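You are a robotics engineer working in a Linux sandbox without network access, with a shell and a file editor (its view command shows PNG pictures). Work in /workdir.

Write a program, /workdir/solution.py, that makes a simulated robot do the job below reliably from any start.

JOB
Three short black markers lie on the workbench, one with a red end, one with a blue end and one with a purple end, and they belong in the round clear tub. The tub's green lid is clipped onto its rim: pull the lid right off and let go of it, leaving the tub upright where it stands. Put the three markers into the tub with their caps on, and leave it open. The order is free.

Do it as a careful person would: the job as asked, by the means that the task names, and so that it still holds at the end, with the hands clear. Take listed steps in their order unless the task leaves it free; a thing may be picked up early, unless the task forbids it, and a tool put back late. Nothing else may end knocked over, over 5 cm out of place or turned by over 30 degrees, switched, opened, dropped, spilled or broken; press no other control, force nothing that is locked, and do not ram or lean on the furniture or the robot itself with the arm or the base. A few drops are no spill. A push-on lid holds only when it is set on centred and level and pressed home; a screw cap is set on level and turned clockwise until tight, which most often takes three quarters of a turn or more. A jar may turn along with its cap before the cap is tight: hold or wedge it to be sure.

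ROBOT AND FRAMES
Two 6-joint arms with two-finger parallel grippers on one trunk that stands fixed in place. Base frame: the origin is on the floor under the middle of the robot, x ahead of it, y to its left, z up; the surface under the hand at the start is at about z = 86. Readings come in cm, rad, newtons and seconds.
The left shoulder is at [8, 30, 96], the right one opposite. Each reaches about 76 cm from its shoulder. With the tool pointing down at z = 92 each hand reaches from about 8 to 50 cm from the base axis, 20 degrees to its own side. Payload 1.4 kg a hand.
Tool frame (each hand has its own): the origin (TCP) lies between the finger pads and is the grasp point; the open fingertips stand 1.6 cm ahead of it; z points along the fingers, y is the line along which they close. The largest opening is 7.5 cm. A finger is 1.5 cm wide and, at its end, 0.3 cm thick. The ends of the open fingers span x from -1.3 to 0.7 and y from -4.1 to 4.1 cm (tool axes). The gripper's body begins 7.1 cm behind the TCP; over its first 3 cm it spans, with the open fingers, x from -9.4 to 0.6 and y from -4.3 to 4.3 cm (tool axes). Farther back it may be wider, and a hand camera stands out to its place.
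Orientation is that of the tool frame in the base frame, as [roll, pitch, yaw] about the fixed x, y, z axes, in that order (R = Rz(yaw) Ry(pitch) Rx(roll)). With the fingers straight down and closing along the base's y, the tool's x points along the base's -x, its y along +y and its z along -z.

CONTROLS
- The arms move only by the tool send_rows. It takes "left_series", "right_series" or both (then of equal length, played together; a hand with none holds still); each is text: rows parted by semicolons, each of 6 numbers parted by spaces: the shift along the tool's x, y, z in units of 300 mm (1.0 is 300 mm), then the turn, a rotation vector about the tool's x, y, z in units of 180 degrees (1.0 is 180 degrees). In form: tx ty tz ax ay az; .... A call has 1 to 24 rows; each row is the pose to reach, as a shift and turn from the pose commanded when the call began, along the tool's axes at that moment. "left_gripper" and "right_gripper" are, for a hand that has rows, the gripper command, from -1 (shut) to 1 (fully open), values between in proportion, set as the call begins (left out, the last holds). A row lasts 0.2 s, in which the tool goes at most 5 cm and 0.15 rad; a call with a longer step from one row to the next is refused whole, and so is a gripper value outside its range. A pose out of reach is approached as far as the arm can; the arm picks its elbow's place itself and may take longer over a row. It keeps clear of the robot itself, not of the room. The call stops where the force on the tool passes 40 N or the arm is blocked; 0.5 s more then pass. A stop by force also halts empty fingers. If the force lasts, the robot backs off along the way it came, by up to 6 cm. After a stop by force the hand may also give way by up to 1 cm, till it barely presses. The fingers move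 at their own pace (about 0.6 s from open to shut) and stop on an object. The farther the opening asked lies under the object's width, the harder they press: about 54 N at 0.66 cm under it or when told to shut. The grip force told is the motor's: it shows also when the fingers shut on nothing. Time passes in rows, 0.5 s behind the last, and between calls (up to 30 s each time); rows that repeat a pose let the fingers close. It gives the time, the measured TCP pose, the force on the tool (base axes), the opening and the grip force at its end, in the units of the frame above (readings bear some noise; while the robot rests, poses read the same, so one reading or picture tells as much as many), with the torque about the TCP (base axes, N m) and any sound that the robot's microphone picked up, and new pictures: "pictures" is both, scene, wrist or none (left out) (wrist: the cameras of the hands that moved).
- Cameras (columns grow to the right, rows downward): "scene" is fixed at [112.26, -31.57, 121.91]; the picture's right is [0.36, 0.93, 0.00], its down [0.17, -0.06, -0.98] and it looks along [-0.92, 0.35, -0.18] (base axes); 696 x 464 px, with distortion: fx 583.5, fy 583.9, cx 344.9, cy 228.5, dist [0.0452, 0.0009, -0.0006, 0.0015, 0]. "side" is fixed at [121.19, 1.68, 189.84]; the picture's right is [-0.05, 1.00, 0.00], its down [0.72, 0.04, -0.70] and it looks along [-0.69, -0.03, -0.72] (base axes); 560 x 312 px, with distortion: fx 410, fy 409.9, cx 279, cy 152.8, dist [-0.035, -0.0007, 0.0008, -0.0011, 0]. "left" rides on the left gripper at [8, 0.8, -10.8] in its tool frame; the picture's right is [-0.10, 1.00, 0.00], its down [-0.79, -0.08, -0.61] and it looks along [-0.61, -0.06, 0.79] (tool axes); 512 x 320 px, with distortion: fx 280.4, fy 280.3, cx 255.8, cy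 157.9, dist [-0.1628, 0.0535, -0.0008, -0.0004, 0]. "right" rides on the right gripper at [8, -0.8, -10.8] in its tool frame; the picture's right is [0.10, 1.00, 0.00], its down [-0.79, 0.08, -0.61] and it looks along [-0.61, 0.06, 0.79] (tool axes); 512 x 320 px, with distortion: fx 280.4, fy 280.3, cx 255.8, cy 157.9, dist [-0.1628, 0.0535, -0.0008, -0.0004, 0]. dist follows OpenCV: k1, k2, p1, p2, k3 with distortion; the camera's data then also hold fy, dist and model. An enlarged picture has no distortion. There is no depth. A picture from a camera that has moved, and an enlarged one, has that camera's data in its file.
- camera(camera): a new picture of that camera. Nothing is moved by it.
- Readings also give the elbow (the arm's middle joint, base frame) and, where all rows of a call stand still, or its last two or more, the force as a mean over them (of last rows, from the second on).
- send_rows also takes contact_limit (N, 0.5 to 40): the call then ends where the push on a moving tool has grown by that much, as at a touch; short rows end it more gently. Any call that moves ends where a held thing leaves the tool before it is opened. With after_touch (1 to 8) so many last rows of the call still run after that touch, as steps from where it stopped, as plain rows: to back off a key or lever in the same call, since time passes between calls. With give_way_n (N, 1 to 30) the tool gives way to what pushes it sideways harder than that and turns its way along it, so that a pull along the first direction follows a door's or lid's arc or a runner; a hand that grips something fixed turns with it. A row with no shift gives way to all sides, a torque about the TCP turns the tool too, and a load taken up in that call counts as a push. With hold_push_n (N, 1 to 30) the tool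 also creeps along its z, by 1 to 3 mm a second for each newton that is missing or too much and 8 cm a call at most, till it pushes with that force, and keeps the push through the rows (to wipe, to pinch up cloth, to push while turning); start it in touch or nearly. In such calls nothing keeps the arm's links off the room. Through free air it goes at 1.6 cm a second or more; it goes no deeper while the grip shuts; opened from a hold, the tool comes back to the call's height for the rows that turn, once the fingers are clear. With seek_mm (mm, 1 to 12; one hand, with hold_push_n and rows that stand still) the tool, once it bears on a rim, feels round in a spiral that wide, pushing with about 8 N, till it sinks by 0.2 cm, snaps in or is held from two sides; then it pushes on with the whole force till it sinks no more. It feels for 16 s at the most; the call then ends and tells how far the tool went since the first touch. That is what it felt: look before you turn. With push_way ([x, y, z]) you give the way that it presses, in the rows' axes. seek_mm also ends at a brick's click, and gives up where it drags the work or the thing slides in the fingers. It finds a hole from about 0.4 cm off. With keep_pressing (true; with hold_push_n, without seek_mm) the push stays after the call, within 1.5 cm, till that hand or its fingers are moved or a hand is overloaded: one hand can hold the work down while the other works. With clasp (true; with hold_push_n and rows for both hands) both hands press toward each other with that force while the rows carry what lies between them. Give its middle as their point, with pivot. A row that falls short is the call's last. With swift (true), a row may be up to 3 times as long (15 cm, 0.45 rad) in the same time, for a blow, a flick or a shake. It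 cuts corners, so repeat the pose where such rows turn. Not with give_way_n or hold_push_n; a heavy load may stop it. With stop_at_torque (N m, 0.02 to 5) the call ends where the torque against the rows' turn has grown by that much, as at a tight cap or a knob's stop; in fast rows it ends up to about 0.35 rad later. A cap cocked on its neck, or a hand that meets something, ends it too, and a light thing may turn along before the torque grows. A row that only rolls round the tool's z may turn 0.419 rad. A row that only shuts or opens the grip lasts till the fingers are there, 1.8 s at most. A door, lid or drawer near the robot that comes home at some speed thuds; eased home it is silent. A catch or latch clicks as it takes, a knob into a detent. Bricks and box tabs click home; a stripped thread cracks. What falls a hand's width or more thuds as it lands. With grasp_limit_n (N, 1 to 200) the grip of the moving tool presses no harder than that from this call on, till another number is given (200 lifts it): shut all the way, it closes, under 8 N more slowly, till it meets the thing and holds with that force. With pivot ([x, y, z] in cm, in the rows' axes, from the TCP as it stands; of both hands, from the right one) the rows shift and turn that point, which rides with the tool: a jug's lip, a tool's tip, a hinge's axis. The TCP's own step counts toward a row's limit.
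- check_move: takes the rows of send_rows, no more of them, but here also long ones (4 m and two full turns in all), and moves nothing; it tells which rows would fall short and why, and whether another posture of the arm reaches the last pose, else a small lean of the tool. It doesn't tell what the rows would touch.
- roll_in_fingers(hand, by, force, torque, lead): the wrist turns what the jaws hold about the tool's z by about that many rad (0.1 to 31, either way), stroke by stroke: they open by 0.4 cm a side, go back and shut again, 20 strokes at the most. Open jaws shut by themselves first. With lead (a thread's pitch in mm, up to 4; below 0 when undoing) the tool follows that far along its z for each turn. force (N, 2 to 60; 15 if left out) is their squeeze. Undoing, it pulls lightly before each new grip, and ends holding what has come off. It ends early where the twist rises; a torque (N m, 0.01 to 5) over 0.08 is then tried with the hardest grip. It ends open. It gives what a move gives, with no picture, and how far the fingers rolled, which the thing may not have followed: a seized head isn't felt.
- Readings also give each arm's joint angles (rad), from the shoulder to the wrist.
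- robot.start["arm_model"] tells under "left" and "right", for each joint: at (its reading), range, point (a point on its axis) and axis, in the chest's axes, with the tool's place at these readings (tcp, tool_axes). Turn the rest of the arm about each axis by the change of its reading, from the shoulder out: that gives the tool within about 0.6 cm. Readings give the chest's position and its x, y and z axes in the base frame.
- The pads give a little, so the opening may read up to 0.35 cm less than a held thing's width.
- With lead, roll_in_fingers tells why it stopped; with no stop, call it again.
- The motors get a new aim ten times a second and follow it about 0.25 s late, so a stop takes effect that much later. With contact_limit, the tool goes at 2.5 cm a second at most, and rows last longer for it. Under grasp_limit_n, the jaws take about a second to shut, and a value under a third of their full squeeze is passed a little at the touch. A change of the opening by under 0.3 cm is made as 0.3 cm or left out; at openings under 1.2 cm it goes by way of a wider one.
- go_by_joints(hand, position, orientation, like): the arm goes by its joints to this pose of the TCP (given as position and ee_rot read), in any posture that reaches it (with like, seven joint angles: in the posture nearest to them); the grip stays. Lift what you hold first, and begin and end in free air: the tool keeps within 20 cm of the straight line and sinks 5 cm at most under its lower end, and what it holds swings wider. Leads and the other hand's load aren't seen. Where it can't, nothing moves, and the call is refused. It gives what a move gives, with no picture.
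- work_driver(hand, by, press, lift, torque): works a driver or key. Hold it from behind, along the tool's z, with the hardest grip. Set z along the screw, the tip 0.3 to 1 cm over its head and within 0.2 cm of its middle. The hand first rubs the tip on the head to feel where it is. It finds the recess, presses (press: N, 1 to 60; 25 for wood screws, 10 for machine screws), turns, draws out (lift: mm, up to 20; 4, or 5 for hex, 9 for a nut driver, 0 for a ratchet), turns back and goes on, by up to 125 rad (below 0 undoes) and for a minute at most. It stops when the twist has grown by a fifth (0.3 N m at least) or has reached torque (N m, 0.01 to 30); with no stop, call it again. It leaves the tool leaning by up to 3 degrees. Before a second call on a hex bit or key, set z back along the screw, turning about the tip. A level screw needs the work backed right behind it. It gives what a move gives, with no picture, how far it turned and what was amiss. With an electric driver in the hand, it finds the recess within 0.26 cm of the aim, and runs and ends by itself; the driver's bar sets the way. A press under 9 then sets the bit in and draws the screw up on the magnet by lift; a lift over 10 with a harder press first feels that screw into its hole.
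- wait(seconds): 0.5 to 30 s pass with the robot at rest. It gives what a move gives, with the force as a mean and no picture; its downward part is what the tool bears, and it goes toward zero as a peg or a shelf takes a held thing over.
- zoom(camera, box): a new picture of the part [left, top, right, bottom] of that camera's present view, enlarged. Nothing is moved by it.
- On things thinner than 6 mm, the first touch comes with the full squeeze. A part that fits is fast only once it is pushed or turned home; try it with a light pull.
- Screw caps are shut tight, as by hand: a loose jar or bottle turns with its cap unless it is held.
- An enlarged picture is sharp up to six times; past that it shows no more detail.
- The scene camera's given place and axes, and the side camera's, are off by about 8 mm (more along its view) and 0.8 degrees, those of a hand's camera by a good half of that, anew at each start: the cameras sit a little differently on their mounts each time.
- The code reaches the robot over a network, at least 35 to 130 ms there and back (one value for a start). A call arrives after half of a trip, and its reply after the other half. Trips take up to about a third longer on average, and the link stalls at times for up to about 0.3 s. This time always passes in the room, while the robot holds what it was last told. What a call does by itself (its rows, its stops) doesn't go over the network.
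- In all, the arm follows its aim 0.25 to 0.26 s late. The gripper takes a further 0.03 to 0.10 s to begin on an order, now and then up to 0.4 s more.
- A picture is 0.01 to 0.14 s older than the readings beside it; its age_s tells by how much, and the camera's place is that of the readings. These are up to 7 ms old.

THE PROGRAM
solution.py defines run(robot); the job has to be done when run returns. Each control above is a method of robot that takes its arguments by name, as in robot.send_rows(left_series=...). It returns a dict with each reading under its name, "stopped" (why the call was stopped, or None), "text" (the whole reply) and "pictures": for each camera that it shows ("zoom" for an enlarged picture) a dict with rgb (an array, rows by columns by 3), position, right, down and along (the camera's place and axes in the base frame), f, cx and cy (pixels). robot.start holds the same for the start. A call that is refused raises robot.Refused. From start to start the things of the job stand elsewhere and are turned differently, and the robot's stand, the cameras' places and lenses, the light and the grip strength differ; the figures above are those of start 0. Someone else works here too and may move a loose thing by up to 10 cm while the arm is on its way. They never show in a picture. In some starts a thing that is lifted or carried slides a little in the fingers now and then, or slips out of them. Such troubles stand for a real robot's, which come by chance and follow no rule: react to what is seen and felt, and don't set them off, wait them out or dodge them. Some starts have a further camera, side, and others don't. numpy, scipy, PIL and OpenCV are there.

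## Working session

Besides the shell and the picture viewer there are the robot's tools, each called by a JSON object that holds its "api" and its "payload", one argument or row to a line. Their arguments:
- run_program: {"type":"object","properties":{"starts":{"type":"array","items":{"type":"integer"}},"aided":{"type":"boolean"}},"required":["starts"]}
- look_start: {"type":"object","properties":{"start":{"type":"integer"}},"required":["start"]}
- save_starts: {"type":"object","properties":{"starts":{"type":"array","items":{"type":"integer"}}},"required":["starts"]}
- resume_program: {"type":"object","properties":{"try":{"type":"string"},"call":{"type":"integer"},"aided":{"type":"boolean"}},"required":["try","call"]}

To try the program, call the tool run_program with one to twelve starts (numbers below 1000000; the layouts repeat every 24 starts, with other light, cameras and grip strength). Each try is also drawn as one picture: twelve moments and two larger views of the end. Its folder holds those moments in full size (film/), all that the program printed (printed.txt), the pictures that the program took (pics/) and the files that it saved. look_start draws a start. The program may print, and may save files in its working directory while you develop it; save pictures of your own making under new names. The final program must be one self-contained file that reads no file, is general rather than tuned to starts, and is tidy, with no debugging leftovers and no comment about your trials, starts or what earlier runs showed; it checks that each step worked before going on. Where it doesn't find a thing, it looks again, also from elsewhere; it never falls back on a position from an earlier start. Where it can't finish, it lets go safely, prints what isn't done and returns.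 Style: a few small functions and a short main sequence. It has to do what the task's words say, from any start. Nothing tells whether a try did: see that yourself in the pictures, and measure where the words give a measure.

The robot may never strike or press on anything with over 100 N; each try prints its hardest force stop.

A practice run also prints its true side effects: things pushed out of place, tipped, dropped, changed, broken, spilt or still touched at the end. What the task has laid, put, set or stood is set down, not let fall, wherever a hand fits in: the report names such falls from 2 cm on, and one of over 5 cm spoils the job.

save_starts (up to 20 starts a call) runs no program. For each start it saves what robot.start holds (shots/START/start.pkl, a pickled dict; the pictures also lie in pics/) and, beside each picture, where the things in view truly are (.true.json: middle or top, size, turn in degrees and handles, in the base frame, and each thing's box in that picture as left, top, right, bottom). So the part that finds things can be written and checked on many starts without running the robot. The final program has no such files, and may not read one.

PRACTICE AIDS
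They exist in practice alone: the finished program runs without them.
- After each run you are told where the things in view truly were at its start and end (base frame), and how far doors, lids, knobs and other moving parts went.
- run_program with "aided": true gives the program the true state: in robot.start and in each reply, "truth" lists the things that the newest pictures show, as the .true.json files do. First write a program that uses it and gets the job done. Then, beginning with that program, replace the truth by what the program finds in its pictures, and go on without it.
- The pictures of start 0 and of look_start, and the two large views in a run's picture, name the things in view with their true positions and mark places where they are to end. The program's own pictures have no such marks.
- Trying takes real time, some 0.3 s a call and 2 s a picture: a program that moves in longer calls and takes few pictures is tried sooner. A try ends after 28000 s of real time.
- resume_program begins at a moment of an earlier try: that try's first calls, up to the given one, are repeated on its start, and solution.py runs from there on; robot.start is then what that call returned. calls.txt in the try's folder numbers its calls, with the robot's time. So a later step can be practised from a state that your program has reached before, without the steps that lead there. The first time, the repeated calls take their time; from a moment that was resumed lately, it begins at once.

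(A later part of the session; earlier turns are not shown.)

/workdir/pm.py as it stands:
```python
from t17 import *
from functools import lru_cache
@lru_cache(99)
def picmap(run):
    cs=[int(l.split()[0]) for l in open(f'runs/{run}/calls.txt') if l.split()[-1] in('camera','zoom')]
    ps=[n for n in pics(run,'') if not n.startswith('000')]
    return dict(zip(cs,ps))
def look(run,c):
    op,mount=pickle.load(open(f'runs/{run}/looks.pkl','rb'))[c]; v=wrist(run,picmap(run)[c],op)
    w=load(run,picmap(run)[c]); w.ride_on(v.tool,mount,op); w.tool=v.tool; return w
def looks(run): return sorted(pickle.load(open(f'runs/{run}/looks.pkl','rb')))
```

View /workdir/runs/053_start52467/film.png

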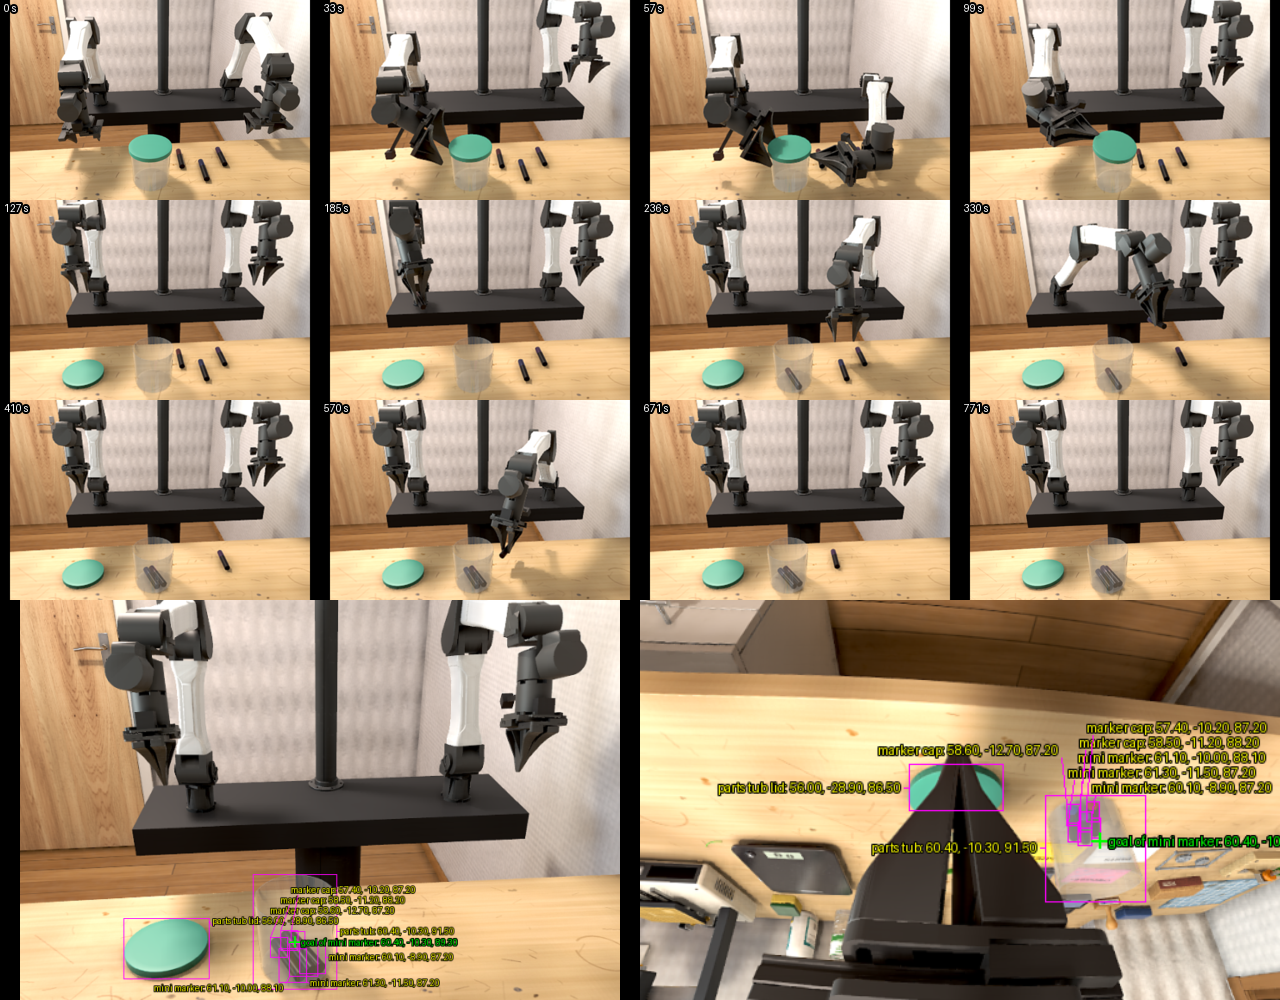

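```bash
cd /workdir && sed -n 235,345p runs/053_start52467/calls.txt | cut -c1-150; ls runs/053_start52467/ runs/053_start52467/pics | tail -50
```

```text
235 439.2 s send_rows
236 440.3 s send_rows
237 441.5 s send_rows
238 444.9 s send_rows
239 446.6 s send_rows
240 448.4 s send_rows
241 449.3 s send_rows
242 450.9 s send_rows
243 451.8 s send_rows
244 452.8 s send_rows
245 453.8 s send_rows
246 455.3 s send_rows
247 456.5 s send_rows
248 457.6 s send_rows
249 458.8 s send_rows
250 460.0 s send_rows
251 461.1 s send_rows
252 463.3 s send_rows
253 465.9 s send_rows
254 467.6 s send_rows
255 471.6 s send_rows
256 476.2 s send_rows
257 476.2 s camera
258 479.0 s send_rows
259 479.0 s camera
260 484.7 s send_rows
261 484.8 s camera
262 488.0 s send_rows
263 491.8 s send_rows
264 493.3 s send_rows
265 493.4 s camera
266 496.0 s send_rows
267 496.1 s camera
268 498.8 s send_rows
269 500.4 s send_rows
270 501.5 s send_rows
271 502.7 s send_rows
272 506.0 s send_rows
273 507.8 s send_rows
274 509.2 s send_rows
275 510.7 s send_rows
276 512.3 s send_rows
277 513.4 s send_rows
278 514.6 s send_rows
279 515.7 s send_rows
280 517.9 s send_rows
281 520.3 s send_rows
282 521.6 s send_rows
283 525.8 s send_rows
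284 530.4 s send_rows
285 530.4 s camera
286 533.0 s send_rows
287 533.0 s camera
288 538.8 s send_rows
289 538.9 s camera
290 542.1 s send_rows
291 546.1 s send_rows
292 547.6 s send_rows
293 547.7 s camera
294 550.2 s send_rows
295 550.3 s camera
296 552.7 s send_rows
297 553.6 s send_rows
298 554.6 s send_rows
299 555.6 s send_rows
300 557.1 s send_rows
301 558.3 s send_rows
302 559.5 s send_rows
303 560.6 s send_rows
304 564.2 s send_rows
305 565.9 s send_rows
306 569.7 s send_rows
307 571.5 s send_rows
308 572.5 s send_rows
309 573.4 s send_rows
310 574.6 s send_rows
311 576.1 s send_rows
312 577.3 s send_rows
313 578.5 s send_rows
314 579.6 s send_rows
315 580.9 s send_rows
316 582.0 s send_rows
317 583.8 s send_rows
318 586.4 s send_rows
319 587.7 s send_rows
320 593.1 s send_rows
321 597.7 s send_rows
322 597.7 s camera
323 600.3 s send_rows
324 600.4 s camera
325 605.6 s send_rows
326 608.8 s send_rows
327 608.8 s camera
328 614.5 s send_rows
329 617.5 s send_rows
330 617.5 s camera
331 620.5 s send_rows
332 625.9 s send_rows
333 627.6 s send_rows
334 627.7 s camera
335 631.3 s send_rows
336 631.3 s camera
337 634.2 s send_rows
338 635.1 s send_rows
339 636.1 s send_rows
340 637.1 s send_rows
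341 638.6 s send_rows
342 639.8 s send_rows
343 641.0 s send_rows
344 642.1 s send_rows
345 643.3 s send_rows
309_left.json
309_left.png
328_right.json
328_right.png
330_right.json
330_right.png
333_right.json
333_right.png
337_left.json
337_left.png
339_left.json
339_left.png
367_right.json
367_right.png
370_right.json
370_right.png
373_left.json
373_left.png
376_right.json
376_right.png
380_left.json
380_left.png
382_left.json
382_left.png
408_right.json
408_right.png
410_right.json
410_right.png
412_right.json
412_right.png
415_left.json
415_left.png
419_right.json
419_right.png
421_right.json
421_right.png
433_right.json
433_right.png
435_right.json
435_right.png
437_right.json
437_right.png
446_right.json
446_right.png
448_right.json
448_right.png
451_left.json
451_left.png
454_right.json
454_right.png
```

```bash
cd /workdir && ls src; cat src/a_*.py src/b_*.py
```

```text
a_core.py
b_view.py
c_lid.py
d_tub.py
e_marker.py
f_open.py
g_stow.py
"""Pull the lid off the tub, lay it aside and put the three markers in.

Lengths are in cm, forces in N; headings and pitches are in degrees.
"""
import contextlib
import itertools
import re
from collections import namedtuple
from functools import cache, partial

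import cv2
import numpy as np
from scipy.optimize import least_squares
from scipy.spatial.transform import Rotation

HANDS = ("left", "right")
UP = np.array([0.0, 0.0, 1.0])
STILL = np.zeros(3)
TABLE = 86.0
TUB_RIM, TUB_FOOT, TUB_HEIGHT = 5.4, 5.0, 10.9
LID_RADIUS, LID_HEIGHT = 5.85, 1.1
RIM_LEVEL = TABLE + TUB_HEIGHT
LID_LEVEL = RIM_LEVEL - 0.25
TRAVEL_LEVEL = RIM_LEVEL + 5.5
MARKER_LENGTH, MARKER_RADIUS = 8.25, 0.85
FULL_OPENING = 7.5
FINGERTIP = np.array([0.1, 0.0, 1.55])
JOINTS = [0, 1, 3, 4, 5, 6]
JOINT_MARGIN = np.array([0.1, 0.1, 0.7, 0.12, 0.22, 0.1])
JOINT_STIFFNESS = np.array([8000.0] * 3 + [1000.0] * 3)  # N cm / rad
JOINT_PLAY = np.array([3.5, 11, 7, 6, 5, 5]) / 1000  # rad by which friction holds a joint back


class Setback(Exception):
    """A step did not go as planned."""


@contextlib.contextmanager
def trying():
    """Let a step fail, so that the caller can look again."""
    try:
        yield
    except Setback as why:
        print("setback:", why)


# ---------------------------------------------------------------- geometry

def unit(v):
    return v / np.linalg.norm(v, axis=-1, keepdims=True)


def turn(rotvec):
    return Rotation.from_rotvec(rotvec).as_matrix()


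def turn_between(a, b):
    return Rotation.from_matrix(b @ a.T).as_rotvec()


def tilt_to(normal, most=1.0):
    """The rotation that leans the vertical toward this normal, by no more than most (rad)."""
    lean = np.cross(UP, unit(normal))
    return turn(lean * min(1, most / (np.linalg.norm(lean) + 1e-9)))


def ahead(heading):
    return np.array([np.cos(np.radians(heading)), np.sin(np.radians(heading)), 0.0])


def heading_of(way):
    return np.degrees(np.arctan2(way[1], way[0]))


def attitude(heading, pitch, roll=0):
    """Tool axes with the fingers along a heading, pitched down, then rolled."""
    return Rotation.from_euler("ZYZ", [heading, 90 + pitch, roll], degrees=True).as_matrix()


def ring(radius, height, start=0.0, end=2 * np.pi, count=40):
    a = np.linspace(start, end, count)
    return np.c_[radius * np.cos(a), radius * np.sin(a), np.full(count, height)]


# ---------------------------------------------------------------- the robot

class Arm:
    """Kinematics of one arm."""

    def __init__(self, model, chest):
        self.rest, self.limits, self.axes, self.points = (
            np.array(model[key], float)[JOINTS] for key in ("at", "range", "axis", "point"))
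        self.points += chest
        self.tcp = np.array(model["tcp"]) + chest
        self.tool = np.array(model["tool_axes"]).T

    def forward(self, angles):
        """The tool's position, axes and Jacobian at these joint angles."""
        rot, shift, joints = np.eye(3), np.zeros(3), []
        for axis, point, angle in zip(self.axes, self.points, angles - self.rest):
            joints.append((rot @ axis, rot @ point + shift))
            step = cv2.Rodrigues(axis * angle)[0]
            shift = shift + rot @ (point - step @ point)
            rot = rot @ step
        position = rot @ self.tcp + shift
        axes, points = map(np.array, zip(*joints))
        return position, rot @ self.tool, np.c_[np.cross(axes, position - points), axes].T

    def solve(self, position, rot):
        """Joint angles for a pose, or None where it is out of reach."""
        angles, weight = self.rest.copy(), np.array([1, 1, 1, 20, 20, 20.0])
        for _ in range(40):
            p, r, jac = self.forward(angles)
            miss = weight * np.r_[position - p, turn_between(r, rot)]
            if np.linalg.norm(miss) < 0.05:
                return angles
            jac = weight[:, None] * jac
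            step = np.linalg.solve(jac.T @ jac + np.eye(6), jac.T @ miss)
            angles = np.clip(angles + step * min(1, 0.4 / np.abs(step).max()), *self.limits.T)
        return None

    def reaches(self, poses, care=1.0):
        """Whether all these poses keep clear of the joints' ends and of a stretched elbow."""
        for pose in poses:
            angles = self.solve(*pose)
            if angles is None or any(np.abs(angles[:, None] - self.limits).min(1) < care * JOINT_MARGIN):
                return False
        return True


class Rig:
    """The robot, commanded in the base frame."""

    def __init__(self, robot):
        self.robot, self.now = robot, dict(robot.start)
        chest = np.array(self.now["chest position"])
        self.arms = {h: Arm(self.now["arm_model"][h], chest) for h in HANDS}
        self.fixed_cameras = [c for c in self.now["pictures"] if c not in HANDS]
        self.aim = {h: self.pose(h)[1] for h in HANDS}
        self.mount = {h: np.zeros(3) for h in HANDS}
        self.lead = {h: np.zeros(6) for h in HANDS}
        self.held = {}  # how a marker sits in a hand, in the tool's axes
        self.tub = None  # the centre of the rim, where it was last seen
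        self.lid_level = LID_LEVEL  # as the last close look had it
        self.front = np.inf  # the least x that is known to be well in from the bench's edge
        self.failed = []  # places and grasps at which no marker was got
        self.lid_loose = False
        self.lid_hooked = False  # and so perhaps askew on the rim
        self.stowed = 0

    def call(self, name, **arguments):
        before = {h: self.angles(h) for h in HANDS}
        try:
            reply = getattr(self.robot, name)(**arguments)
        except self.robot.Refused as why:
            raise Setback(f"{name} was refused: {why}") from why
        self.now.update(reply)
        for sound in re.findall("pop|snap", str(reply.get("heard"))):
            self.lid_loose = sound == "pop"
        for hand in HANDS:
            self.lead[hand] = self.lead_for(hand, self.angles(hand) - before[hand], 0.003)
            if reply.get("stopped"):
                self.aim[hand], self.lead[hand] = self.pose(hand)[1], np.zeros(6)
        return reply

    def angles(self, hand):
        return np.array(self.now[hand + "_joint angles"])[JOINTS]

    def jacobian(self, hand):
        return self.arms[hand].forward(self.angles(hand))[2]

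    def lead_for(self, hand, change, least):
        """How far the command is ahead of each joint, once they have turned that way."""
        return np.where(np.abs(change) > least, np.sign(change) * JOINT_PLAY, self.lead[hand])

    def pose(self, hand):
        rot = Rotation.from_euler("xyz", self.now[hand + "_ee_rot"]).as_matrix()
        return np.array(self.now[hand + "_position"]), rot

    def force(self, hand):
        return np.array(self.now[hand + "_wrist_force"])

    def opening(self, hand):
        return self.now[hand + "_opening"]

    def holds(self, hand):
        return self.now[hand + "_gripper_force"] > 4 and self.opening(hand) > 0.5

    def miss(self, hand, goal):
        """The shift and turn from where the hand is to a goal pose."""
        position, rot = self.pose(hand)
        return np.r_[goal[0] - position, turn_between(rot, goal[1])]

    def give(self, hand, force):
        """The shift and turn of the command that make the fingertips push so."""
        jac = self.jacobian(hand)
        wrench = np.r_[force, np.cross(self.pose(hand)[1] @ FINGERTIP, force)]
        return jac @ (jac.T @ wrench / JOINT_STIFFNESS)

    def take_up_play(self, hand, step):
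        """What to add to a step so that the joints which reverse start at once."""
        jac = self.jacobian(hand)
        lead = self.lead_for(hand, np.linalg.lstsq(jac, step, rcond=1e-4)[0], 0.001)
        extra, self.lead[hand] = jac @ (lead - self.lead[hand]), lead
        return extra

    def move(self, steps, pace=3.0, hold=1, opening=None, free=True, **options):
        """Shift and turn the hands, {hand: step}."""
        count = max(np.linalg.norm(s[:3]) / pace + np.linalg.norm(s[3:]) / min(0.11, pace / 15)
                    for s in steps.values())
        count = int(np.clip(np.ceil(count), 1, 24 - hold))
        for hand, step in steps.items():
            extra = self.take_up_play(hand, step) if free else 0
            rows = [extra + step * min(1, (i + 1) / count) for i in range(count + hold)]
            axes = self.aim[hand]
            options[hand + "_series"] = "; ".join(
                " ".join(f"{v:.5f}" for v in np.r_[row[:3] @ axes / 30, row[3:] @ axes / np.pi])
                for row in rows)
            if opening is not None:
                options[hand + "_gripper"] = 2 * opening / FULL_OPENING - 1
            self.aim[hand] = turn(rows[-1][3:]) @ axes
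        stopped = self.call("send_rows", **options).get("stopped")
        if stopped:
            raise Setback(stopped.split(";")[0])

    def shift(self, hand, shift, **options):
        self.move({hand: np.r_[shift, STILL]}, **options)

    def grip(self, hand, opening, hold=2, **options):
        self.shift(hand, STILL, hold=hold, opening=opening, **options)

    def go(self, hand, goal, **options):
        self.move({hand: self.miss(hand, goal)}, **options)

    def reach(self, hand, goal, within=0.5, tries=4, **options):
        """Go straight to a pose, and make up for what the soft joints fall short."""
        if not self.arms[hand].reaches([goal], 0.3):
            raise Setback(f"out of the {hand} hand's reach")
        for _ in range(tries):
            self.go(hand, goal, **options)
            if np.linalg.norm(self.miss(hand, goal) * [1, 1, 1, 5, 5, 5]) < within:
                break

    def look(self, camera):
        view = View(self.call("camera", camera=camera)["pictures"][camera])
        if camera in HANDS:
            view.ride_on(self.pose(camera), self.mount[camera], self.opening(camera))
        return view


# ---------------------------------------------------------------- pictures

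FINGER_HULL = np.array([[0.6, 0, 1.6], [-1.3, 0, 1.0], [-8, 0, -6], [0.6, 0, -6],
                        [0.6, 0.35, 1.6], [0.6, 2.9, -4.5], [0.6, 3.2, -6], [-8, 3.2, -6]])
FINGER_END = np.array([[0.6, 0.75, -1.2], [0.6, 0.53, 0.2], [0.6, 0.3, 1.55], [0.6, 0, 1.55],
                       [-0.3, 0, 1.55], [-0.65, 0, 1.33], [-1.2, 0, 0.68]])
PALM = np.array([[x, y, -5.2] for x in (0.8, -9) for y in (-7, 0, 7)] +
                [[3.5, y, -8.0] for y in (-7, 0, 7)])


def finger(points, side, opening):
    return (points + [0, opening / 2, 0]) * [1, side, 1]


class View:
    """A picture with its camera; clear marks what the own hand does not hide."""

    def __init__(self, picture):
        self.rgb = picture["rgb"].astype(np.float32)
        self.eye = np.array(picture["position"], float)
        self.axes = np.array([picture[key] for key in ("right", "down", "along")], float)
        self.f = picture["f"]
        self.matrix = np.array([[self.f, 0, picture["cx"]],
                                [0, picture.get("fy", self.f), picture["cy"]], [0, 0, 1.0]])
        self.dist = np.array(picture.get("dist", np.zeros(5)), float)
        self.clear = np.zeros(self.rgb.shape[:2], np.float32)
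        self.clear[3:-3, 3:-3] = 1

    def ride_on(self, pose, mount, opening):
        position, rot = pose
        self.eye = self.eye + rot @ mount
        for hull in (finger(FINGER_HULL, -1, opening), finger(FINGER_HULL, 1, opening), PALM):
            self.hide(position + hull @ rot.T)

    def hide(self, points):
        outline = cv2.convexHull(self.project(points).astype(np.int32))
        cv2.fillConvexPoly(self.clear, outline, 0)
        cv2.polylines(self.clear, [outline], True, 0, 5)

    def project(self, points):
        local = (np.reshape(points, (-1, 3)) - self.eye) @ self.axes.T
        depth = np.maximum(local[:, 2], 0.5 * np.hypot(local[:, 0], local[:, 1]) + 1e-3)
        flat = local[:, :2] / depth[:, None]
        r2 = (flat ** 2).sum(1, keepdims=True)
        bent = flat * (1 + self.dist[0] * r2 + self.dist[1] * r2 ** 2)
        pixels = bent * np.diag(self.matrix)[:2] + self.matrix[:2, 2]
        return pixels.reshape(np.shape(points)[:-1] + (2,))

    def rays(self, pixels):
        flat = cv2.undistortPointsIter(np.reshape(pixels, (-1, 1, 2)).astype(float), self.matrix,
                                       self.dist, None, None, (3, 30, 1e-7))[:, 0]
        return unit(np.c_[flat, np.ones(len(flat))] @ self.axes)

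    def on_level(self, pixels, height):
        rays = self.rays(pixels)
        return self.eye + rays * (height - self.eye[2]) / rays[:, 2:]


def sample(image, pixels):
    places = np.reshape(pixels, (-1, pixels.shape[-2], 2)).astype(np.float32)
    return cv2.remap(image, places, None, cv2.INTER_LINEAR).reshape(pixels.shape[:-1] + image.shape[2:])


def across(view, *curves):
    """The points of these curves, and the picture's unit normals to them."""
    normals = [unit(np.gradient(view.project(c), axis=0)) @ [[0, -1], [1, 0]] for c in curves]
    return np.vstack(curves), np.vstack(normals)


def climb(score, start, spread, count=300, rounds=9):
    """The parameters near start that score best, by rounds of ever closer trials."""
    rng, best, cover = np.random.default_rng(0), np.array(start, float), np.diag(np.square(spread))
    for _ in range(rounds):
        trials = np.vstack([best, rng.multivariate_normal(best, cover, count)])
        elite = trials[np.argsort(-score(trials))[:count // 12]]
        best, cover = elite[0], 0.15 * cover + np.cov(elite.T)
    return best


def densify(line, count):
    """Points along a picture's polyline, with the normals to their left."""
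    length = np.r_[0, np.cumsum(np.linalg.norm(np.diff(line, axis=0), axis=1))]
    at = np.linspace(0, length[-1], count)
    points = np.c_[np.interp(at, length, line[:, 0]), np.interp(at, length, line[:, 1])]
    return points, unit(np.gradient(points, axis=0)) @ [[0, -1], [1, 0]]


def mount_error(view, pose):
    """How far the hand camera sits off its given place, from the open fingertips."""
    position, rot = pose
    light = cv2.GaussianBlur(np.log(view.rgb[..., 0] + 15), (0, 0), 0.8)
    shifts = np.mgrid[-24:24.1:0.5, -24:24.1:0.5].reshape(2, -1).T
    tips, seen = [], []
    for side in (-1, 1):
        end = position + finger(FINGER_END, side, FULL_OPENING) @ rot.T
        points, normals = densify(view.project(end), 50)
        places, out = points + shifts[:, None], -side * normals
        edge = np.tanh(2 * (sample(light, places + out) - sample(light, places - out)))
        tips.append(end[2])
        seen.append(view.project(end[2]) + shifts[edge.mean(1).argmax()])
    fit = least_squares(lambda m: (view.project(np.array(tips) - rot @ m) - seen).ravel(), STILL)
    return fit.x if np.linalg.norm(fit.x) < 1.6 and fit.cost < 4 else None
```

```bash
cd /workdir && cat src/f_open.py
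```

```text
# ---------------------------------------------------------------- moving and looking

LOOKOUTS = (("right", 31, -6, 15), ("left", 38, 14, -10), ("right", 38, -14, 10), ("left", 22, 10, 0),
            ("right", 22, -20, 0), ("right", 36, -40, 0), ("left", 36, 30, 0))


def home(hand):
    return np.array([31.0, 32.0 if hand == "left" else -32.0, 103.0]), attitude(0, 72)


def travel(rig, hand, goal, **options):
    """Go to a pose by way of the level that clears the tub."""
    for position, rot in (rig.pose(hand), goal):
        if position[2] < TRAVEL_LEVEL - 1.5:
            rig.go(hand, (np.r_[position[:2], TRAVEL_LEVEL], rot), pace=2)
    rig.reach(hand, goal, **{"pace": 2, "tries": 2, "within": 1, **options})


def back_off(rig, hand):
    """Fingers that lie flat may be under the lid's edge: draw them out before they rise."""
    position, rot = rig.pose(hand)
    if rot[2, 2] > -0.6:
        rig.go(hand, (position - 4 * ahead(heading_of(rot[:, 2])), rot), pace=1.5)


def withdraw(rig, *hands):
    """Take the hands home, out of each other's way."""
    for hand, _ in itertools.product(hands or HANDS, range(2)):
        if np.linalg.norm(rig.miss(hand, home(hand))[:3]) > 5:
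            with contextlib.suppress(Setback):
                back_off(rig, hand)
                travel(rig, hand, home(hand))


def let_go(rig, hand):
    """Lower what the hand holds till it touches, and open the fingers."""
    with contextlib.suppress(Setback):
        rig.shift(hand, (TABLE + 1 - rig.pose(hand)[0][2]) * UP, pace=1, contact_limit=8)
    rig.grip(hand, 3.8, hold=4)


def first_in_reach(rig, hand, choices, poses_of=lambda pose: [pose], cares=(1, 0.6)):
    """The first choice whose poses the hand reaches with ease, or else with less to spare."""
    for care, choice in itertools.product(cares, choices):
        if rig.arms[hand].reaches(poses_of(choice), care):
            return choice
    raise Setback(f"out of the {hand} hand's reach")


def about(rig, hand, pose):
    """This pose, turned a little where that brings it within reach."""
    turns = sorted(itertools.product((0, -0.1, 0.1, -0.2, 0.2), repeat=3), key=np.linalg.norm)
    return first_in_reach(rig, hand, [(pose[0], turn(by) @ pose[1]) for by in turns], cares=[0.5])


def steeply(position, heading=0, steepest=74):
    """Poses at this place, from the steepest fingers on."""
    return [(np.array(position, float), attitude(heading, pitch)) for pitch in range(steepest, 30, -4)]


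def look_from(rig, hand, poses, opening=0):
    """A view from the first of these poses that the hand reaches."""
    withdraw(rig, *(other for other in HANDS if other != hand))
    travel(rig, hand, first_in_reach(rig, hand, poses), opening=None if rig.holds(hand) else opening)
    return rig.look(hand)


def look_round(rig):
    """Views of the bench from one place after another."""
    for hand, x, y, heading in LOOKOUTS:
        yield look_from(rig, hand, steeply((x, y, 107), heading, 66))


def look_at_tub(rig, place, aside=0, beyond=0):
    """A view that has all of a tub at this place in it; flatter fingers have to keep farther off."""
    heading = heading_of(place - rig.arms["right"].points[0])
    above = np.r_[place[:2], RIM_LEVEL + 10] + aside * ahead(heading + 90)
    return look_from(rig, "right", [
        (above + (beyond + pitch / 2 - 47) * ahead(heading), attitude(heading, pitch))
        for pitch in range(70, 30, -3)])


def find_spot(rig, wanted, size, allowed=True):
    """A free place on the bench, seen from the tub's side so that the fingers do not hide it."""
    y = wanted[1] + 15 * np.sign(rig.tub[1] - wanted[1])
    view = look_from(rig, "right", steeply((30, min(y, -8), 104)))
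    return free_spot(view, wanted, size, rig.tub, allowed)


def feel_down(rig, hand, goal):
    """Lower the hand over a goal in small steps, till the bench stops its fingertips."""
    for _ in range(6):
        miss = rig.miss(hand, goal)
        rig.shift(hand, np.r_[0.5 * miss[:2], -0.5], pace=0.5)
        if rig.miss(hand, goal)[2] - miss[2] < 0.15 and rig.force(hand)[2] > 3:
            return


def get_ready(rig):
    """Lift the open hands and find out how their cameras sit."""
    rig.move({h: np.r_[10 * UP - 5 * ahead(0), STILL] for h in HANDS}, opening=FULL_OPENING)
    for hand, side in (("left", 1), ("right", -1)):
        found = []
        for x, y in ((31, 32), (27, 34), (23, 31), (34, 36), (29, 38), (25, 28)):
            view = look_from(rig, hand, steeply((x, side * y, 103)), FULL_OPENING)
            error = mount_error(view, rig.pose(hand))
            if error is None:
                continue
            alike = [error] + [e for e in found if np.linalg.norm(e - error) < 0.25]
            found.append(error)
            if len(alike) > 1:
                break
        rig.mount[hand] = np.mean(alike, 0) if found else STILL


# ---------------------------------------------------------------- taking the lid off

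PRYING_STATIONS = (8, 7.5, 9, 0), (3, 1.5, 4.5, 4.5)  # gap, rise, aside, opening


def find_lid(rig):
    """Where the lid is; a far camera tells its direction better than its distance."""
    for view in itertools.chain(map(rig.look, rig.fixed_cameras), look_round(rig)):
        lid = see_lid(view)
        if lid:
            ray = unit(lid[0] - view.eye)
            slide = (LID_LEVEL - lid[0][2]) * ray[2] / (ray[2] ** 2 + 0.1)
            return np.r_[(lid[0] + slide * ray)[:2], LID_LEVEL]
    raise Setback("the lid was not found")


def beside_lid(lid, rot, tips):
    """The pose that has the fingertips at this offset from the lid, in the lid's axes."""
    rot = tilt_to(lid[1], 0.05) @ rot
    return lid[0] + tilt_to(lid[1], 0.2) @ tips - rot @ FINGERTIP, rot


def cradle_pose(heading, lid, gap=0.0, rise=0.0):
    """The open right fingers against the tub's wall, on either side of it."""
    return beside_lid(lid, attitude(heading, 29), (rise - 3.3) * UP - (4.6 + gap) * ahead(heading))


def prying_pose(heading, push, lean, lid, gap=0.0, rise=0.0, aside=0.0):
    """The level left fingers, one above the other, at the tub's wall under the lid's edge."""
    tips = (rise - 1.5) * UP + aside * ahead(heading - 90) - (TUB_RIM + gap) * ahead(push)
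    return beside_lid(lid, attitude(heading, -lean, -90), tips)


def prying_heading(rig, lid):
    return first_in_reach(rig, "left", range(-105, -40, 3), lambda h: [
        prying_pose(h, h - 10, 0, lid, *at) for at in ((-1, 6), (4, 0, 4))])


def pinching_pose(heading, lid, gap=0.0, rise=0.0, aside=0.0):
    """The right fingers above and below the lid's edge."""
    tips = (rise + 0.2) * UP + aside * ahead(heading + 90) - (TUB_RIM + gap) * ahead(heading)
    return beside_lid(lid, attitude(heading, 15, 90), tips)


def laying_pose(heading, spot, rise=0.0, back=0.0):
    """The right hand with the lid's edge in its fingers and the lid's middle over a spot."""
    rot = attitude(heading, 30, 90)
    return spot + rise * UP - (TUB_RIM + back) * ahead(heading) - rot @ FINGERTIP, rot


def close_in(rig, hand, lid, pose_at, stations):
    """Come up to the lid through these stations; where this hand's camera has it at the last."""
    for number, (*station, opening) in enumerate(stations):
        for _ in range(1 if number else 3):
            rig.reach(hand, about(rig, hand, pose_at(lid, *station)), within=0.7, opening=opening)
            lid, before = see_lid(rig.look(hand), lid[0]), lid
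            if lid is None:
                raise Setback(f"the {hand} camera does not show the lid")
            if np.linalg.norm(lid[0] - before[0]) < 3:
                break
        else:
            raise Setback("the lid is not where it was")
    rig.lid_level = lid[0][2]
    return lid


def squeeze(rig, goals, heading, force, taken):
    """Press the hands toward each other at the heights of their goals; taken gathers the steps.
    Sideways they are left free: steering them there would roll the tub out from between them."""
    way, side_way = np.r_[ahead(heading), STILL], np.r_[ahead(heading + 90), STILL]
    for _ in range(12):
        more = np.clip(force - (rig.force("right") - rig.force("left")) @ way[:3] / 2, -4, 3)
        miss = {h: rig.miss(h, goals[h]) for h in HANDS}
        apart, askew = [way, side_way] @ (miss["left"] - miss["right"])
        if more > 0 and apart < -4 or abs(askew) > 3:
            raise Setback("the tub is not between the hands")
        if abs(more) < 1.5 and (force < 8 or -0.5 < miss["left"][2] < 0.2):
            break
        if miss["left"][2] < -0.5:
            more = min(more, 0)
        taken.append({h: rig.give(h, sign * more * (way[:3] - 0.15 * UP))
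                      + 0.7 * (miss[h] - sign * apart / 2 * way - miss[h] @ side_way * side_way)
                      for h, sign in (("left", 1), ("right", -1))})
        rig.move(taken[-1], pace=0.8, free=False)


def spread_fingers(rig):
    """Open the left fingers with the lower one standing still, till well after the lid pops."""
    for opening, rise in ((1.3, 0.5), (1.8, 0.2), (2.4, 0.2), (3.0, 0.2)):
        rig.shift("left", rise * UP, opening=opening, hold=2, free=False)
        if rig.lid_loose:
            rig.shift("left", 0.3 * UP, opening=opening + 0.8, hold=2, free=False)
            return


def unclip_lid(rig, lid):
    """Clamp the tub between the hands and open the left fingers under the lid's edge. Hand and tub
    lean so that the lower finger bears on the wall and holds it down as the upper one lifts."""
    right = first_in_reach(rig, "right", range(85, 20, -3), lambda h: [
        cradle_pose(h, lid, *at) for at in ((-1, 0), (5, 6))])
    left = prying_heading(rig, lid)
    push = left - np.clip((left - right + 180) / 2, 0, 15)
    cradle = partial(cradle_pose, right)
    from_right = close_in(rig, "right", lid, cradle, ((7, 9, 7.5), (3, 6.5, 7.5)))
    rig.reach("right", cradle(from_right, 2))
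    stations = PRYING_STATIONS
    for force, tilt in ((13, 0.5), (18, 0.3), (20, 0.8)):
        rig.reach("right", cradle(from_right), pace=0.8, within=0.25)
        lid = close_in(rig, "left", lid, partial(prying_pose, left, push, 0), stations)
        if np.linalg.norm((lid[0] - from_right[0])[:2]) > 5:
            raise Setback("the tub has been moved")
        prying, stations = partial(prying_pose, left, push, 3, lid), stations[-1:]
        rig.reach("left", prying(1.2), pace=0.8, within=0.2, opening=0)
        rig.reach("left", prying(), pace=0.5, within=0.25, tries=2)
        goals, taken = {"left": prying(), "right": cradle(from_right)}, []
        try:
            squeeze(rig, goals, push, 6, taken)
            goals["left"] = prying(0, tilt - rig.miss("left", prying())[2])
            squeeze(rig, goals, push, force, taken)
            spread_fingers(rig)
        finally:
            rig.move({h: -sum((steps[h] for steps in taken), np.r_[0.6 * UP * (h == "left"), STILL])
                      for h in HANDS}, pace=0.8, free=False)
            rig.move({"left": rig.miss("left", prying_pose(left, push, 0, lid, 3.5, 0.5)),
                      "right": rig.miss("right", cradle(from_right, 1))}, pace=0.8)
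        if rig.lid_loose:
            return from_right
    raise Setback("the lid stayed clipped on")


def pinch_lid(rig, lid):
    """Hook the loose lid's edge up, pinch it and lift it clear of the tub."""
    heading = first_in_reach(rig, "right", sorted(range(-20, 85, 3), key=lambda h: abs(h - 50)),
                             lambda h: [pinching_pose(h, lid, *at) for at in ((-1, 5), (3, -1, 4))])
    pinching = partial(pinching_pose, heading)
    lid = close_in(rig, "right", lid, pinching, ((7, 6, 5, 0), (3, 1, 4, 4.5)))
    rig.reach("right", pinching(lid, 1.5), pace=0.8, within=0.2, opening=3.2)
    rig.lid_hooked = True
    rig.reach("right", pinching(lid, -0.4), pace=0.5, within=0.25, tries=3)
    for gap, rise in ((-1.1, 1.0), (-1.7, 2.2)):
        rig.reach("right", pinching(lid, gap, rise), pace=0.4, within=0.3, tries=2)
    rig.grip("right", 0, hold=6, grasp_limit_n=20)
    if not rig.lid_loose or not rig.holds("right"):
        rig.grip("right", 3.2, hold=3)
        raise Setback("the fingers missed the lid's edge")
    rig.reach("right", pinching(lid, -1.7, 6), pace=0.8, tries=2)


def nudge_lid(rig, lid):
    """A lid that slid off the hook lies askew: push it back till its edge overhangs again."""
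    heading = prying_heading(rig, lid)
    nudging = partial(prying_pose, heading, heading - 20, 0)
    lid = close_in(rig, "left", lid, nudging, PRYING_STATIONS)
    rig.reach("left", nudging(lid, 2, 1.5), pace=0.8, within=0.2, opening=0)
    rig.reach("left", nudging(lid, -1, 1.5), pace=0.5, within=0.3, tries=2)
    withdraw(rig, "left")


def lay_lid(rig, spot):
    """Carry the lid to the spot, set its far edge down and ease the near one after it."""
    heading = first_in_reach(rig, "right", sorted(range(-30, 75, 5), key=lambda h: abs(h - 30)),
                             lambda h: [laying_pose(h, spot, *at) for at in ((12, 0), (0, 3))])
    laying = partial(laying_pose, heading, spot + np.clip(rig.lid_level - LID_LEVEL, -1.5, 1.5) * UP)
    above = np.r_[laying(0)[0][:2], rig.pose("right")[0][2]]
    rig.go("right", about(rig, "right", (above, attitude(heading, 15, 90))), pace=1.5)
    rig.reach("right", laying(9), pace=1.5, tries=2)
    rig.reach("right", laying(4.5), pace=0.6, tries=2)
    rig.go("right", laying(2.6), pace=0.6, opening=2.2)
    feel_down(rig, "right", laying(1.2))
    rig.shift("right", 0.9 * UP - 3.5 * ahead(heading), pace=0.6, opening=3)


def lid_on_tub(rig):
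    """The lid's centre while it is on the tub, or None once the rim shows without it."""
    view = look_at_tub(rig, rig.tub)
    lid = see_lid(view)
    if lid and lid[0][2] > LID_LEVEL - 5 and np.linalg.norm(lid[0] - rig.tub) < 14:
        return lid[0]
    covered = np.mean(sample(greenness(view), view.project(rig.tub + ring(3, 0))) > 0.09) > 0.5
    return rig.tub if covered and lid is None else None


def open_tub(rig):
    """Take the lid off and lay it on the bench to the right, till the tub shows without it."""
    rig.tub = find_lid(rig)
    for _ in range(7):
        centre = lid_on_tub(rig)
        if centre is None:
            if rig.lid_loose:
                return
            rig.tub = find_lid(rig)
            continue
        rig.tub = np.r_[centre[:2], rig.tub[2] if rig.lid_hooked else centre[2] + RIM_LEVEL - LID_LEVEL]
        spot = find_spot(rig, rig.tub - [3, 18, 0], (10.5, 10.5))
        lid = np.r_[centre[:2], LID_LEVEL], UP
        with trying():
            if not rig.lid_loose:
                lid = unclip_lid(rig, lid)
                withdraw(rig, "left")
                rig.shift("right", 6 * UP - 4 * rig.pose("right")[1][:, 2])
            elif rig.lid_hooked:
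                nudge_lid(rig, lid)
            pinch_lid(rig, lid)
        for _ in range(2):
            if rig.holds("right"):
                with trying():
                    lay_lid(rig, spot)
        withdraw(rig)
    raise Setback("the lid is still on the tub")
```

```bash
cd /workdir && cat src/e_marker.py; cat mk.py; cat x8.py; ls *.py
```

```text
# ---------------------------------------------------------------- seeing the markers

Marker = namedtuple("Marker", "centre axis")  # the axis points to the cap
GRIP_DEPTH = 1.05  # how far ahead of the TCP the fingertips take a marker off the bench
CELL = 0.25
BENCH = np.mgrid[20:78:CELL, -60:42:CELL].transpose(1, 2, 0)


def marker_points(marker):
    aside = unit(np.cross(marker.axis, [0.01, 1, 0]))
    rim = ring(MARKER_RADIUS, 0, count=9)[:, :2] @ [aside, np.cross(marker.axis, aside)]
    return np.vstack([marker.centre + s * MARKER_LENGTH / 2 * marker.axis + rim for s in (-1, 0, 1)])


def from_above(view, height):
    """The picture laid on a level over the bench, and which cells of it are seen."""
    pixels = view.project(np.dstack([BENCH, np.full(BENCH.shape[:2], height)]))
    return sample(view.rgb, pixels), sample(view.clear, pixels) > 0.9


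def dark_bars(view):
    """Middles and headings of dark patches that are about the size of a marker."""
    colours, seen = from_above(view, TABLE + MARKER_RADIUS)
    light = np.where(seen, colours[..., 1], np.median(colours[seen][:, 1])).astype(np.uint8)
    dark = seen * np.clip(1 - light / (cv2.medianBlur(light, 45) + np.float32(10)), 0, 0.7)
    x, y = np.mgrid[-6:6.1:CELL, -6:6.1:CELL]
    headings, answers = np.arange(0, 180, 10), []
    for c, s, _ in map(ahead, headings):
        along, aside = np.abs(c * x + s * y), np.abs(c * y - s * x)
        core = (along < 3.7) & (aside < 0.6)
        around = (along < 6) & (aside < 2.3) & ((along > 5) | (aside > 1.3))
        answers.append(cv2.filter2D(dark, -1, core / core.sum() - around / around.sum()))
    best = np.max(answers, 0)
    peaks = (best > 0.25) & (best == cv2.dilate(best, np.ones((9, 9))))
    for cell in sorted(zip(*np.nonzero(peaks)), key=lambda cell: -best[cell])[:12]:
        yield BENCH[cell], headings[np.argmax([answer[cell] for answer in answers])]


def marker_score(view, width):
    """A measure of how well trials (centres and axes) lie on a dark marker's outline."""
    r, g, b = np.log(cv2.GaussianBlur(view.rgb, (0, 0), 0.5 * width) + 25).transpose(2, 0, 1)
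    light = np.minimum(r, g) + np.clip(g - b, -0.1, 0.4)  # the wood is yellower, even in shadow
    t, one = np.linspace(-1, 1, 14), np.ones(14)
    along = np.r_[0.9 * t, one, 0.9 * t, -one][:, None] * (MARKER_LENGTH / 2 - 0.05)
    aside = np.r_[one, np.sin(1.2 * t), -one, np.sin(1.2 * t)][:, None]
    radius = MARKER_RADIUS - 0.05 + 0.05 * np.sign(along - 0.8) - 0.08 * (np.abs(aside) < 1)

    def score(centres, axes):
        centres, axes = centres[:, None], axes[:, None]
        side = unit(np.cross(axes, view.eye - centres))
        spine = centres + along * axes
        hidden_face = np.sign(((spine - view.eye) * axes).sum(-1, keepdims=True) * along)
        bulge = hidden_face * np.sqrt(1 - aside ** 2) * np.cross(side, axes)
        pixels = view.project(spine + radius * (aside * side + bulge))
        inward = width * unit(view.project(centres + along.clip(-3, 3) * axes) - pixels)
        step = sample(light, pixels - inward) - sample(light, pixels + inward)
        shown = sample(view.clear, pixels - inward)
        return (np.tanh(step / 0.7) * shown).sum(1) / (shown.sum(1) + 8)

    return score


def fit_marker(view, placing, start, spread, doubt):
    """The centre and axis that fit best, of those that placing gives, and how well."""
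    start, spread = np.array(start, float), np.array(spread)
    size = view.f * MARKER_RADIUS / np.linalg.norm(placing(start[None])[0] - view.eye)
    coarse, fine = marker_score(view, 0.6 * size), marker_score(view, 1 + 0.1 * size)

    def weighed(score):
        return lambda trials: score(*placing(trials)) - (doubt * (trials - start) ** 2).sum(1)

    trials = np.random.default_rng(0).normal(start, spread, (3000, len(start)))
    bests = trials[np.argsort(-weighed(coarse)(trials))[:3]]
    for score, *search in ((coarse, spread / 5, 100, 4), (fine, spread / 8, 120, 8)):
        bests = np.array([climb(weighed(score), best, *search) for best in bests])
    centres, axes = placing(bests[[weighed(fine)(bests).argmax()]])
    return centres[0], axes[0], fine(centres, axes)[0]


def bench_colour(view, centre, axis, aside):
    """The colour of the wood round a marker, or None where it has other things round it."""
    c, s, _ = ring(1, 0, count=33)[1:].T
    pixels = view.project(centre + np.outer((9 * c).clip(-5.8, 5.8), axis)
                          + np.outer((4 * s).clip(-2.2, 2.2), aside))
    colours = sample(view.rgb, pixels)[sample(view.clear, pixels) > 0.9]
    if len(colours) < 8:
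        return None
    r, g, b = np.log(colours + 20).T
    wood = (r - b > 0.12) & (np.abs(g - np.median(g)) < 0.5)
    floor = np.median(colours[:, 1]) < 0.42 * np.percentile(view.rgb[view.clear > 0][:, 1], 70)
    return np.median(colours, 0) if wood.mean() > 0.7 and not floor else None


def cap_side(view, centre, axis):
    """1 or -1 for the end that is red, blue or purple while the other is black; else 0."""
    aside = unit(np.cross(axis, view.eye - centre))
    pixels = view.project(centre + np.linspace(-3.7, 3.7, 24)[:, None, None] * axis
                          + np.outer([-0.45, 0, 0.45], aside))
    bench = bench_colour(view, centre, axis, aside)
    if bench is None or sample(view.clear, pixels).mean() < 0.88:
        return 0
    colours = sample(view.rgb, pixels)
    tint = np.log(colours[..., [0, 2]].max(-1) + 20) - np.log(colours[..., 1] + 20)
    ends = np.percentile([tint[:8], tint[-8:]], 65, axis=(1, 2))
    sign = 1 if ends[1] > ends[0] else -1
    dark = np.mean(colours[..., 1].min(1) < 0.5 * bench[1]) > 0.85
    black = np.median(colours[::sign][2:12].max(-1)) < 0.5 * bench[0] and ends.min() > -0.06
    return sign * (dark and black and np.ptp(ends) > 0.06)


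def lying(eye, trials):
    """Markers that show over these places of the bench, at these heights over it and headings."""
    rays = np.c_[trials[:, :2], np.full(len(trials), TABLE + MARKER_RADIUS)] - eye
    axes = np.c_[np.cos(trials[:, 3]), np.sin(trials[:, 3]), np.zeros(len(trials))]
    return eye + rays * (1 + trials[:, 2:3] / rays[:, 2:]), axes


def fit_lying(view, place, heading, off):
    """The marker that fits best where one shows within about off of this place, and how well."""
    centre, axis, fit = fit_marker(view, partial(lying, view.eye), [*place, 0, np.radians(heading)],
                                   [off, off, 1.8, 0.15], doubt=[0, 0, 0.004, 0])
    on_bench = centre[0] < 72 and abs(centre[2] - TABLE - MARKER_RADIUS) < 5
    return Marker(centre, axis), fit * on_bench


def see_markers(view):
    """The markers that lie on the bench in this view."""
    found, markers = [], []
    for bar in dark_bars(view):
        (centre, axis), fit = fit_lying(view, *bar, 2)
        sign = fit > 0.45 and cap_side(view, centre, axis)
        if sign:
            found.append((fit, Marker(centre, sign * axis)))
    for _, marker in sorted(found, key=lambda pair: -pair[0]):
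        if sample(view.clear, view.project([marker.centre]))[0] > 0.9:
            view.hide(marker_points(marker))
            markers.append(marker)
    return markers


def see_held(view, pose, held):
    """How the marker sits in the fingers now, in the tool's axes."""
    def placing(trials):
        slide, depth, angle, askew = trials.T[..., None]
        axes = unit(np.c_[np.cos(angle), askew, np.sin(angle)])
        return pose[0] + (depth * UP + slide * axes) @ pose[1].T, axes @ pose[1].T

    slide, angle = held.centre[0] / held.axis[0], np.arctan2(held.axis[2], held.axis[0])
    centre, axis, fit = fit_marker(view, placing, [slide, GRIP_DEPTH, angle, 0], [1.5, 0.4, 0.25, 0.12],
                                   doubt=[0, 0.3, 0.3, 0.3])
    if fit < 0.35:
        raise Setback("the marker does not show in the fingers")
    return Marker((centre - pose[0]) @ pose[1], axis @ pose[1])


def free_spot(view, wanted, size, tub, allowed):
    """The place nearest to the wanted one with an oval of bare bench, like that by the tub, round it."""
    colours, seen = from_above(view, TABLE)
    tones = np.log(cv2.blur(colours, (5, 5)) + 20)
    nearby = np.linalg.norm(BENCH - (wanted[:2] + tub[:2]) / 2, axis=2) < 12
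    tones -= np.median(tones[seen & nearby], 0)
    bare = (np.ptp(tones, axis=2) < 0.15) & (np.abs(tones[..., 1]) < 0.35)
    taken = np.where(seen, ~bare, 0.3) + (np.linalg.norm(BENCH - tub[:2], axis=2) < TUB_RIM + 2)
    long, wide = size
    oval = np.hypot(*np.mgrid[-1:1:CELL / long, -1:1:CELL / wide]) < 1
    crowding = cv2.filter2D(taken, -1, oval / oval.sum()) / wide
    cost = 1000 * (crowding - allowed) + np.linalg.norm(BENCH - wanted[:2], axis=2)
    return np.r_[BENCH[np.unravel_index(cost.argmin(), cost.shape)], TABLE]
"mk.py [exp.py [run call]]"
import sys,glob,pickle,base64
s=''.join(open(f).read() for f in sorted(glob.glob('/workdir/src/*.py')))
if len(sys.argv)>1:
    s+=open('/workdir/harness.py').read()
    if len(sys.argv)>2 and sys.argv[2][0]=='S':
        st=pickle.load(open(f'/workdir/shots/{sys.argv[2][1:]}/start.pkl','rb')); sn=dict(arm_model=st['arm_model'],cams=list(st['pictures']),calls=int(sys.argv[3]))
        s+=f'SNAP={base64.b64encode(pickle.dumps(sn))!r}\n'
    elif len(sys.argv)>2:
        sn=pickle.load(open(glob.glob(f'/workdir/runs/{sys.argv[2]}*/snaps.pkl')[0],'rb'))[int(sys.argv[3])]
        s+=f'SNAP={base64.b64encode(pickle.dumps(sn))!r}\n'
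    s+=open(sys.argv[1]).read()
open('/workdir/solution.py','w').write(s.rstrip()+'\n')
def run(robot):
    rig=Rig(robot)
    try:
        get_ready(rig); open_tub(rig); snap(rig,'open'); Dev.vars['peek']=1
        fill_tub(rig); say('done',loud=True)
    except Setback as why: say('not finished',why,loud=True)
    withdraw(rig)
cand_044.py
cand_045.py
cand_047.py
cand_052.py
dev.py
drift.py
drops.py
dv.py
e1.py
e2.py
e3.py
e4.py
e5.py
e6.py
e7.py
e8.py
ed.py
exp.py
fallback_037.py
harness.py
ident.py
kin.py
lib.py
mk.py
mont.py
new.py
old_sol.py
pm.py
show.py
solution.py
sv.py
t1.py
t10.py
t11.py
t12.py
t13.py
t14.py
t15.py
t16.py
t17.py
t18.py
t19.py
t2.py
t20.py
t21.py
t22.py
t23.py
t24.py
t25.py
t26.py
t27.py
t28.py
t29.py
t3.py
t30.py
t31.py
t32.py
t33.py
t34.py
t35.py
t36.py
t37.py
t38.py
t39.py
t4.py
t40.py
t41.py
t42.py
t43.py
t44.py
t45.py
t46.py
t47.py
t48.py
t49.py
t5.py
t50.py
t51.py
t52.py
t53.py
t54.py
t55.py
t6.py
t7.py
t8.py
t9.py
truth.py
vis.py
x1.py
x10.py
x11.py
x12.py
x13.py
x14.py
x2.py
x3.py
x4.py
x5.py
x6.py
x7.py
x8.py
x9.py
```

```bash
cd /workdir && ls runs/053_start52467/pics/*.png | tr '\n' ' ' | sed 's#runs/053_start52467/pics/##g'; echo; grep camera runs/053_start52467/calls.txt | awk '{printf "%s@%s ", $1, $2}'; echo; sed -n 1,40p t55.py; cat sv.py
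```

```text
000_left.png 000_right.png 000_scene.png 000_side.png 007_left.png 009_left.png 011_right.png 014_right.png 015_scene.png 018_right.png 020_right.png 023_right.png 025_right.png 031_left.png 033_left.png 066_right.png 068_right.png 094_right.png 096_right.png 099_right.png 103_left.png 108_right.png 110_right.png 124_right.png 127_right.png 129_right.png 137_right.png 140_right.png 143_left.png 147_right.png 152_left.png 154_left.png 181_right.png 183_right.png 186_left.png 190_right.png 193_right.png 198_right.png 211_right.png 214_right.png 224_right.png 226_right.png 228_right.png 233_left.png 235_left.png 261_right.png 263_right.png 265_right.png 269_left.png 272_left.png 298_right.png 300_right.png 303_right.png 307_left.png 309_left.png 328_right.png 330_right.png 333_right.png 337_left.png 339_left.png 367_right.png 370_right.png 373_left.png 376_right.png 380_left.png 382_left.png 408_right.png 410_right.png 412_right.png 415_left.png 419_right.png 421_right.png 433_right.png 435_right.png 437_right.png 446_right.png 448_right.png 451_left.png 454_right.png 
6@8.1 8@9.6 10@10.7 12@12.1 13@12.2 15@17.6 17@22.1 19@27.7 21@30.0 25@39.8 27@42.9 53@85.7 55@88.4 75@130.8 77@133.3 79@136.0 82@144.5 86@158.3 88@161.4 100@181.4 102@184.6 104@189.1 111@202.6 113@205.2 116@213.7 119@226.6 123@236.1 125@239.0 149@280.6 151@283.2 154@291.8 157@299.9 160@306.9 164@312.6 176@332.8 179@339.0 188@353.6 190@356.2 192@361.8 196@370.0 198@373.1 222@414.2 224@417.1 226@422.7 230@430.8 232@433.9 257@476.2 259@479.0 261@484.8 265@493.4 267@496.1 285@530.4 287@533.0 289@538.9 293@547.7 295@550.3 322@597.7 324@600.4 327@608.8 330@617.5 334@627.7 336@631.3 360@675.0 362@677.9 364@681.9 367@690.3 371@703.2 373@705.8 384@725.2 386@728.4 388@733.0 396@748.1 398@750.5 401@759.2 404@767.2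 
import pickle,numpy as np
out=pickle.load(open('t54.pkl','rb'))
for name,sel in (('washed out',lambda r:'52467' in r),('others',lambda r:'52467' not in r)):
 print(name)
 for bonus,low,rad in (((0,2),.4,0),((.05,2),.3,2),((.05,2),.3,2.5),((.05,2.5),.3,2.5),((.05,3),.3,3)):
    s=''
    for d in (1,2,4,5,6,8):
        good=stale=n=0
        for r,c,t,res in out:
            if not sel(r): continue
            for (b,dd,a),(g,p,fit) in res.items():
                if b==bonus and dd==d:
                    n+=1; off=np.linalg.norm(p-g); acc=fit>.4 and off<4 or fit>low and off<rad; right=np.linalg.norm(p-t[0])<2
                    good+=right and (acc or fit>.4); stale+=acc and not right
        s+=f' | d{d}: {good}/{stale}'
    print(' ',bonus,low,rad,s,'of',n)
# sv.py run c1,c2 [run c..] : show the hand pictures of log calls
from pm import *
ims=[];lab=[]
for r,cs in zip(sys.argv[1::2],sys.argv[2::2]):
    for c in cs.split(','): ims.append(bgr(load(r,picmap(r)[int(c)]))); lab.append(f'{r[4:]} {c}')
cv2.imwrite('v/a.png',mont(ims,3,500,312,lab))
```

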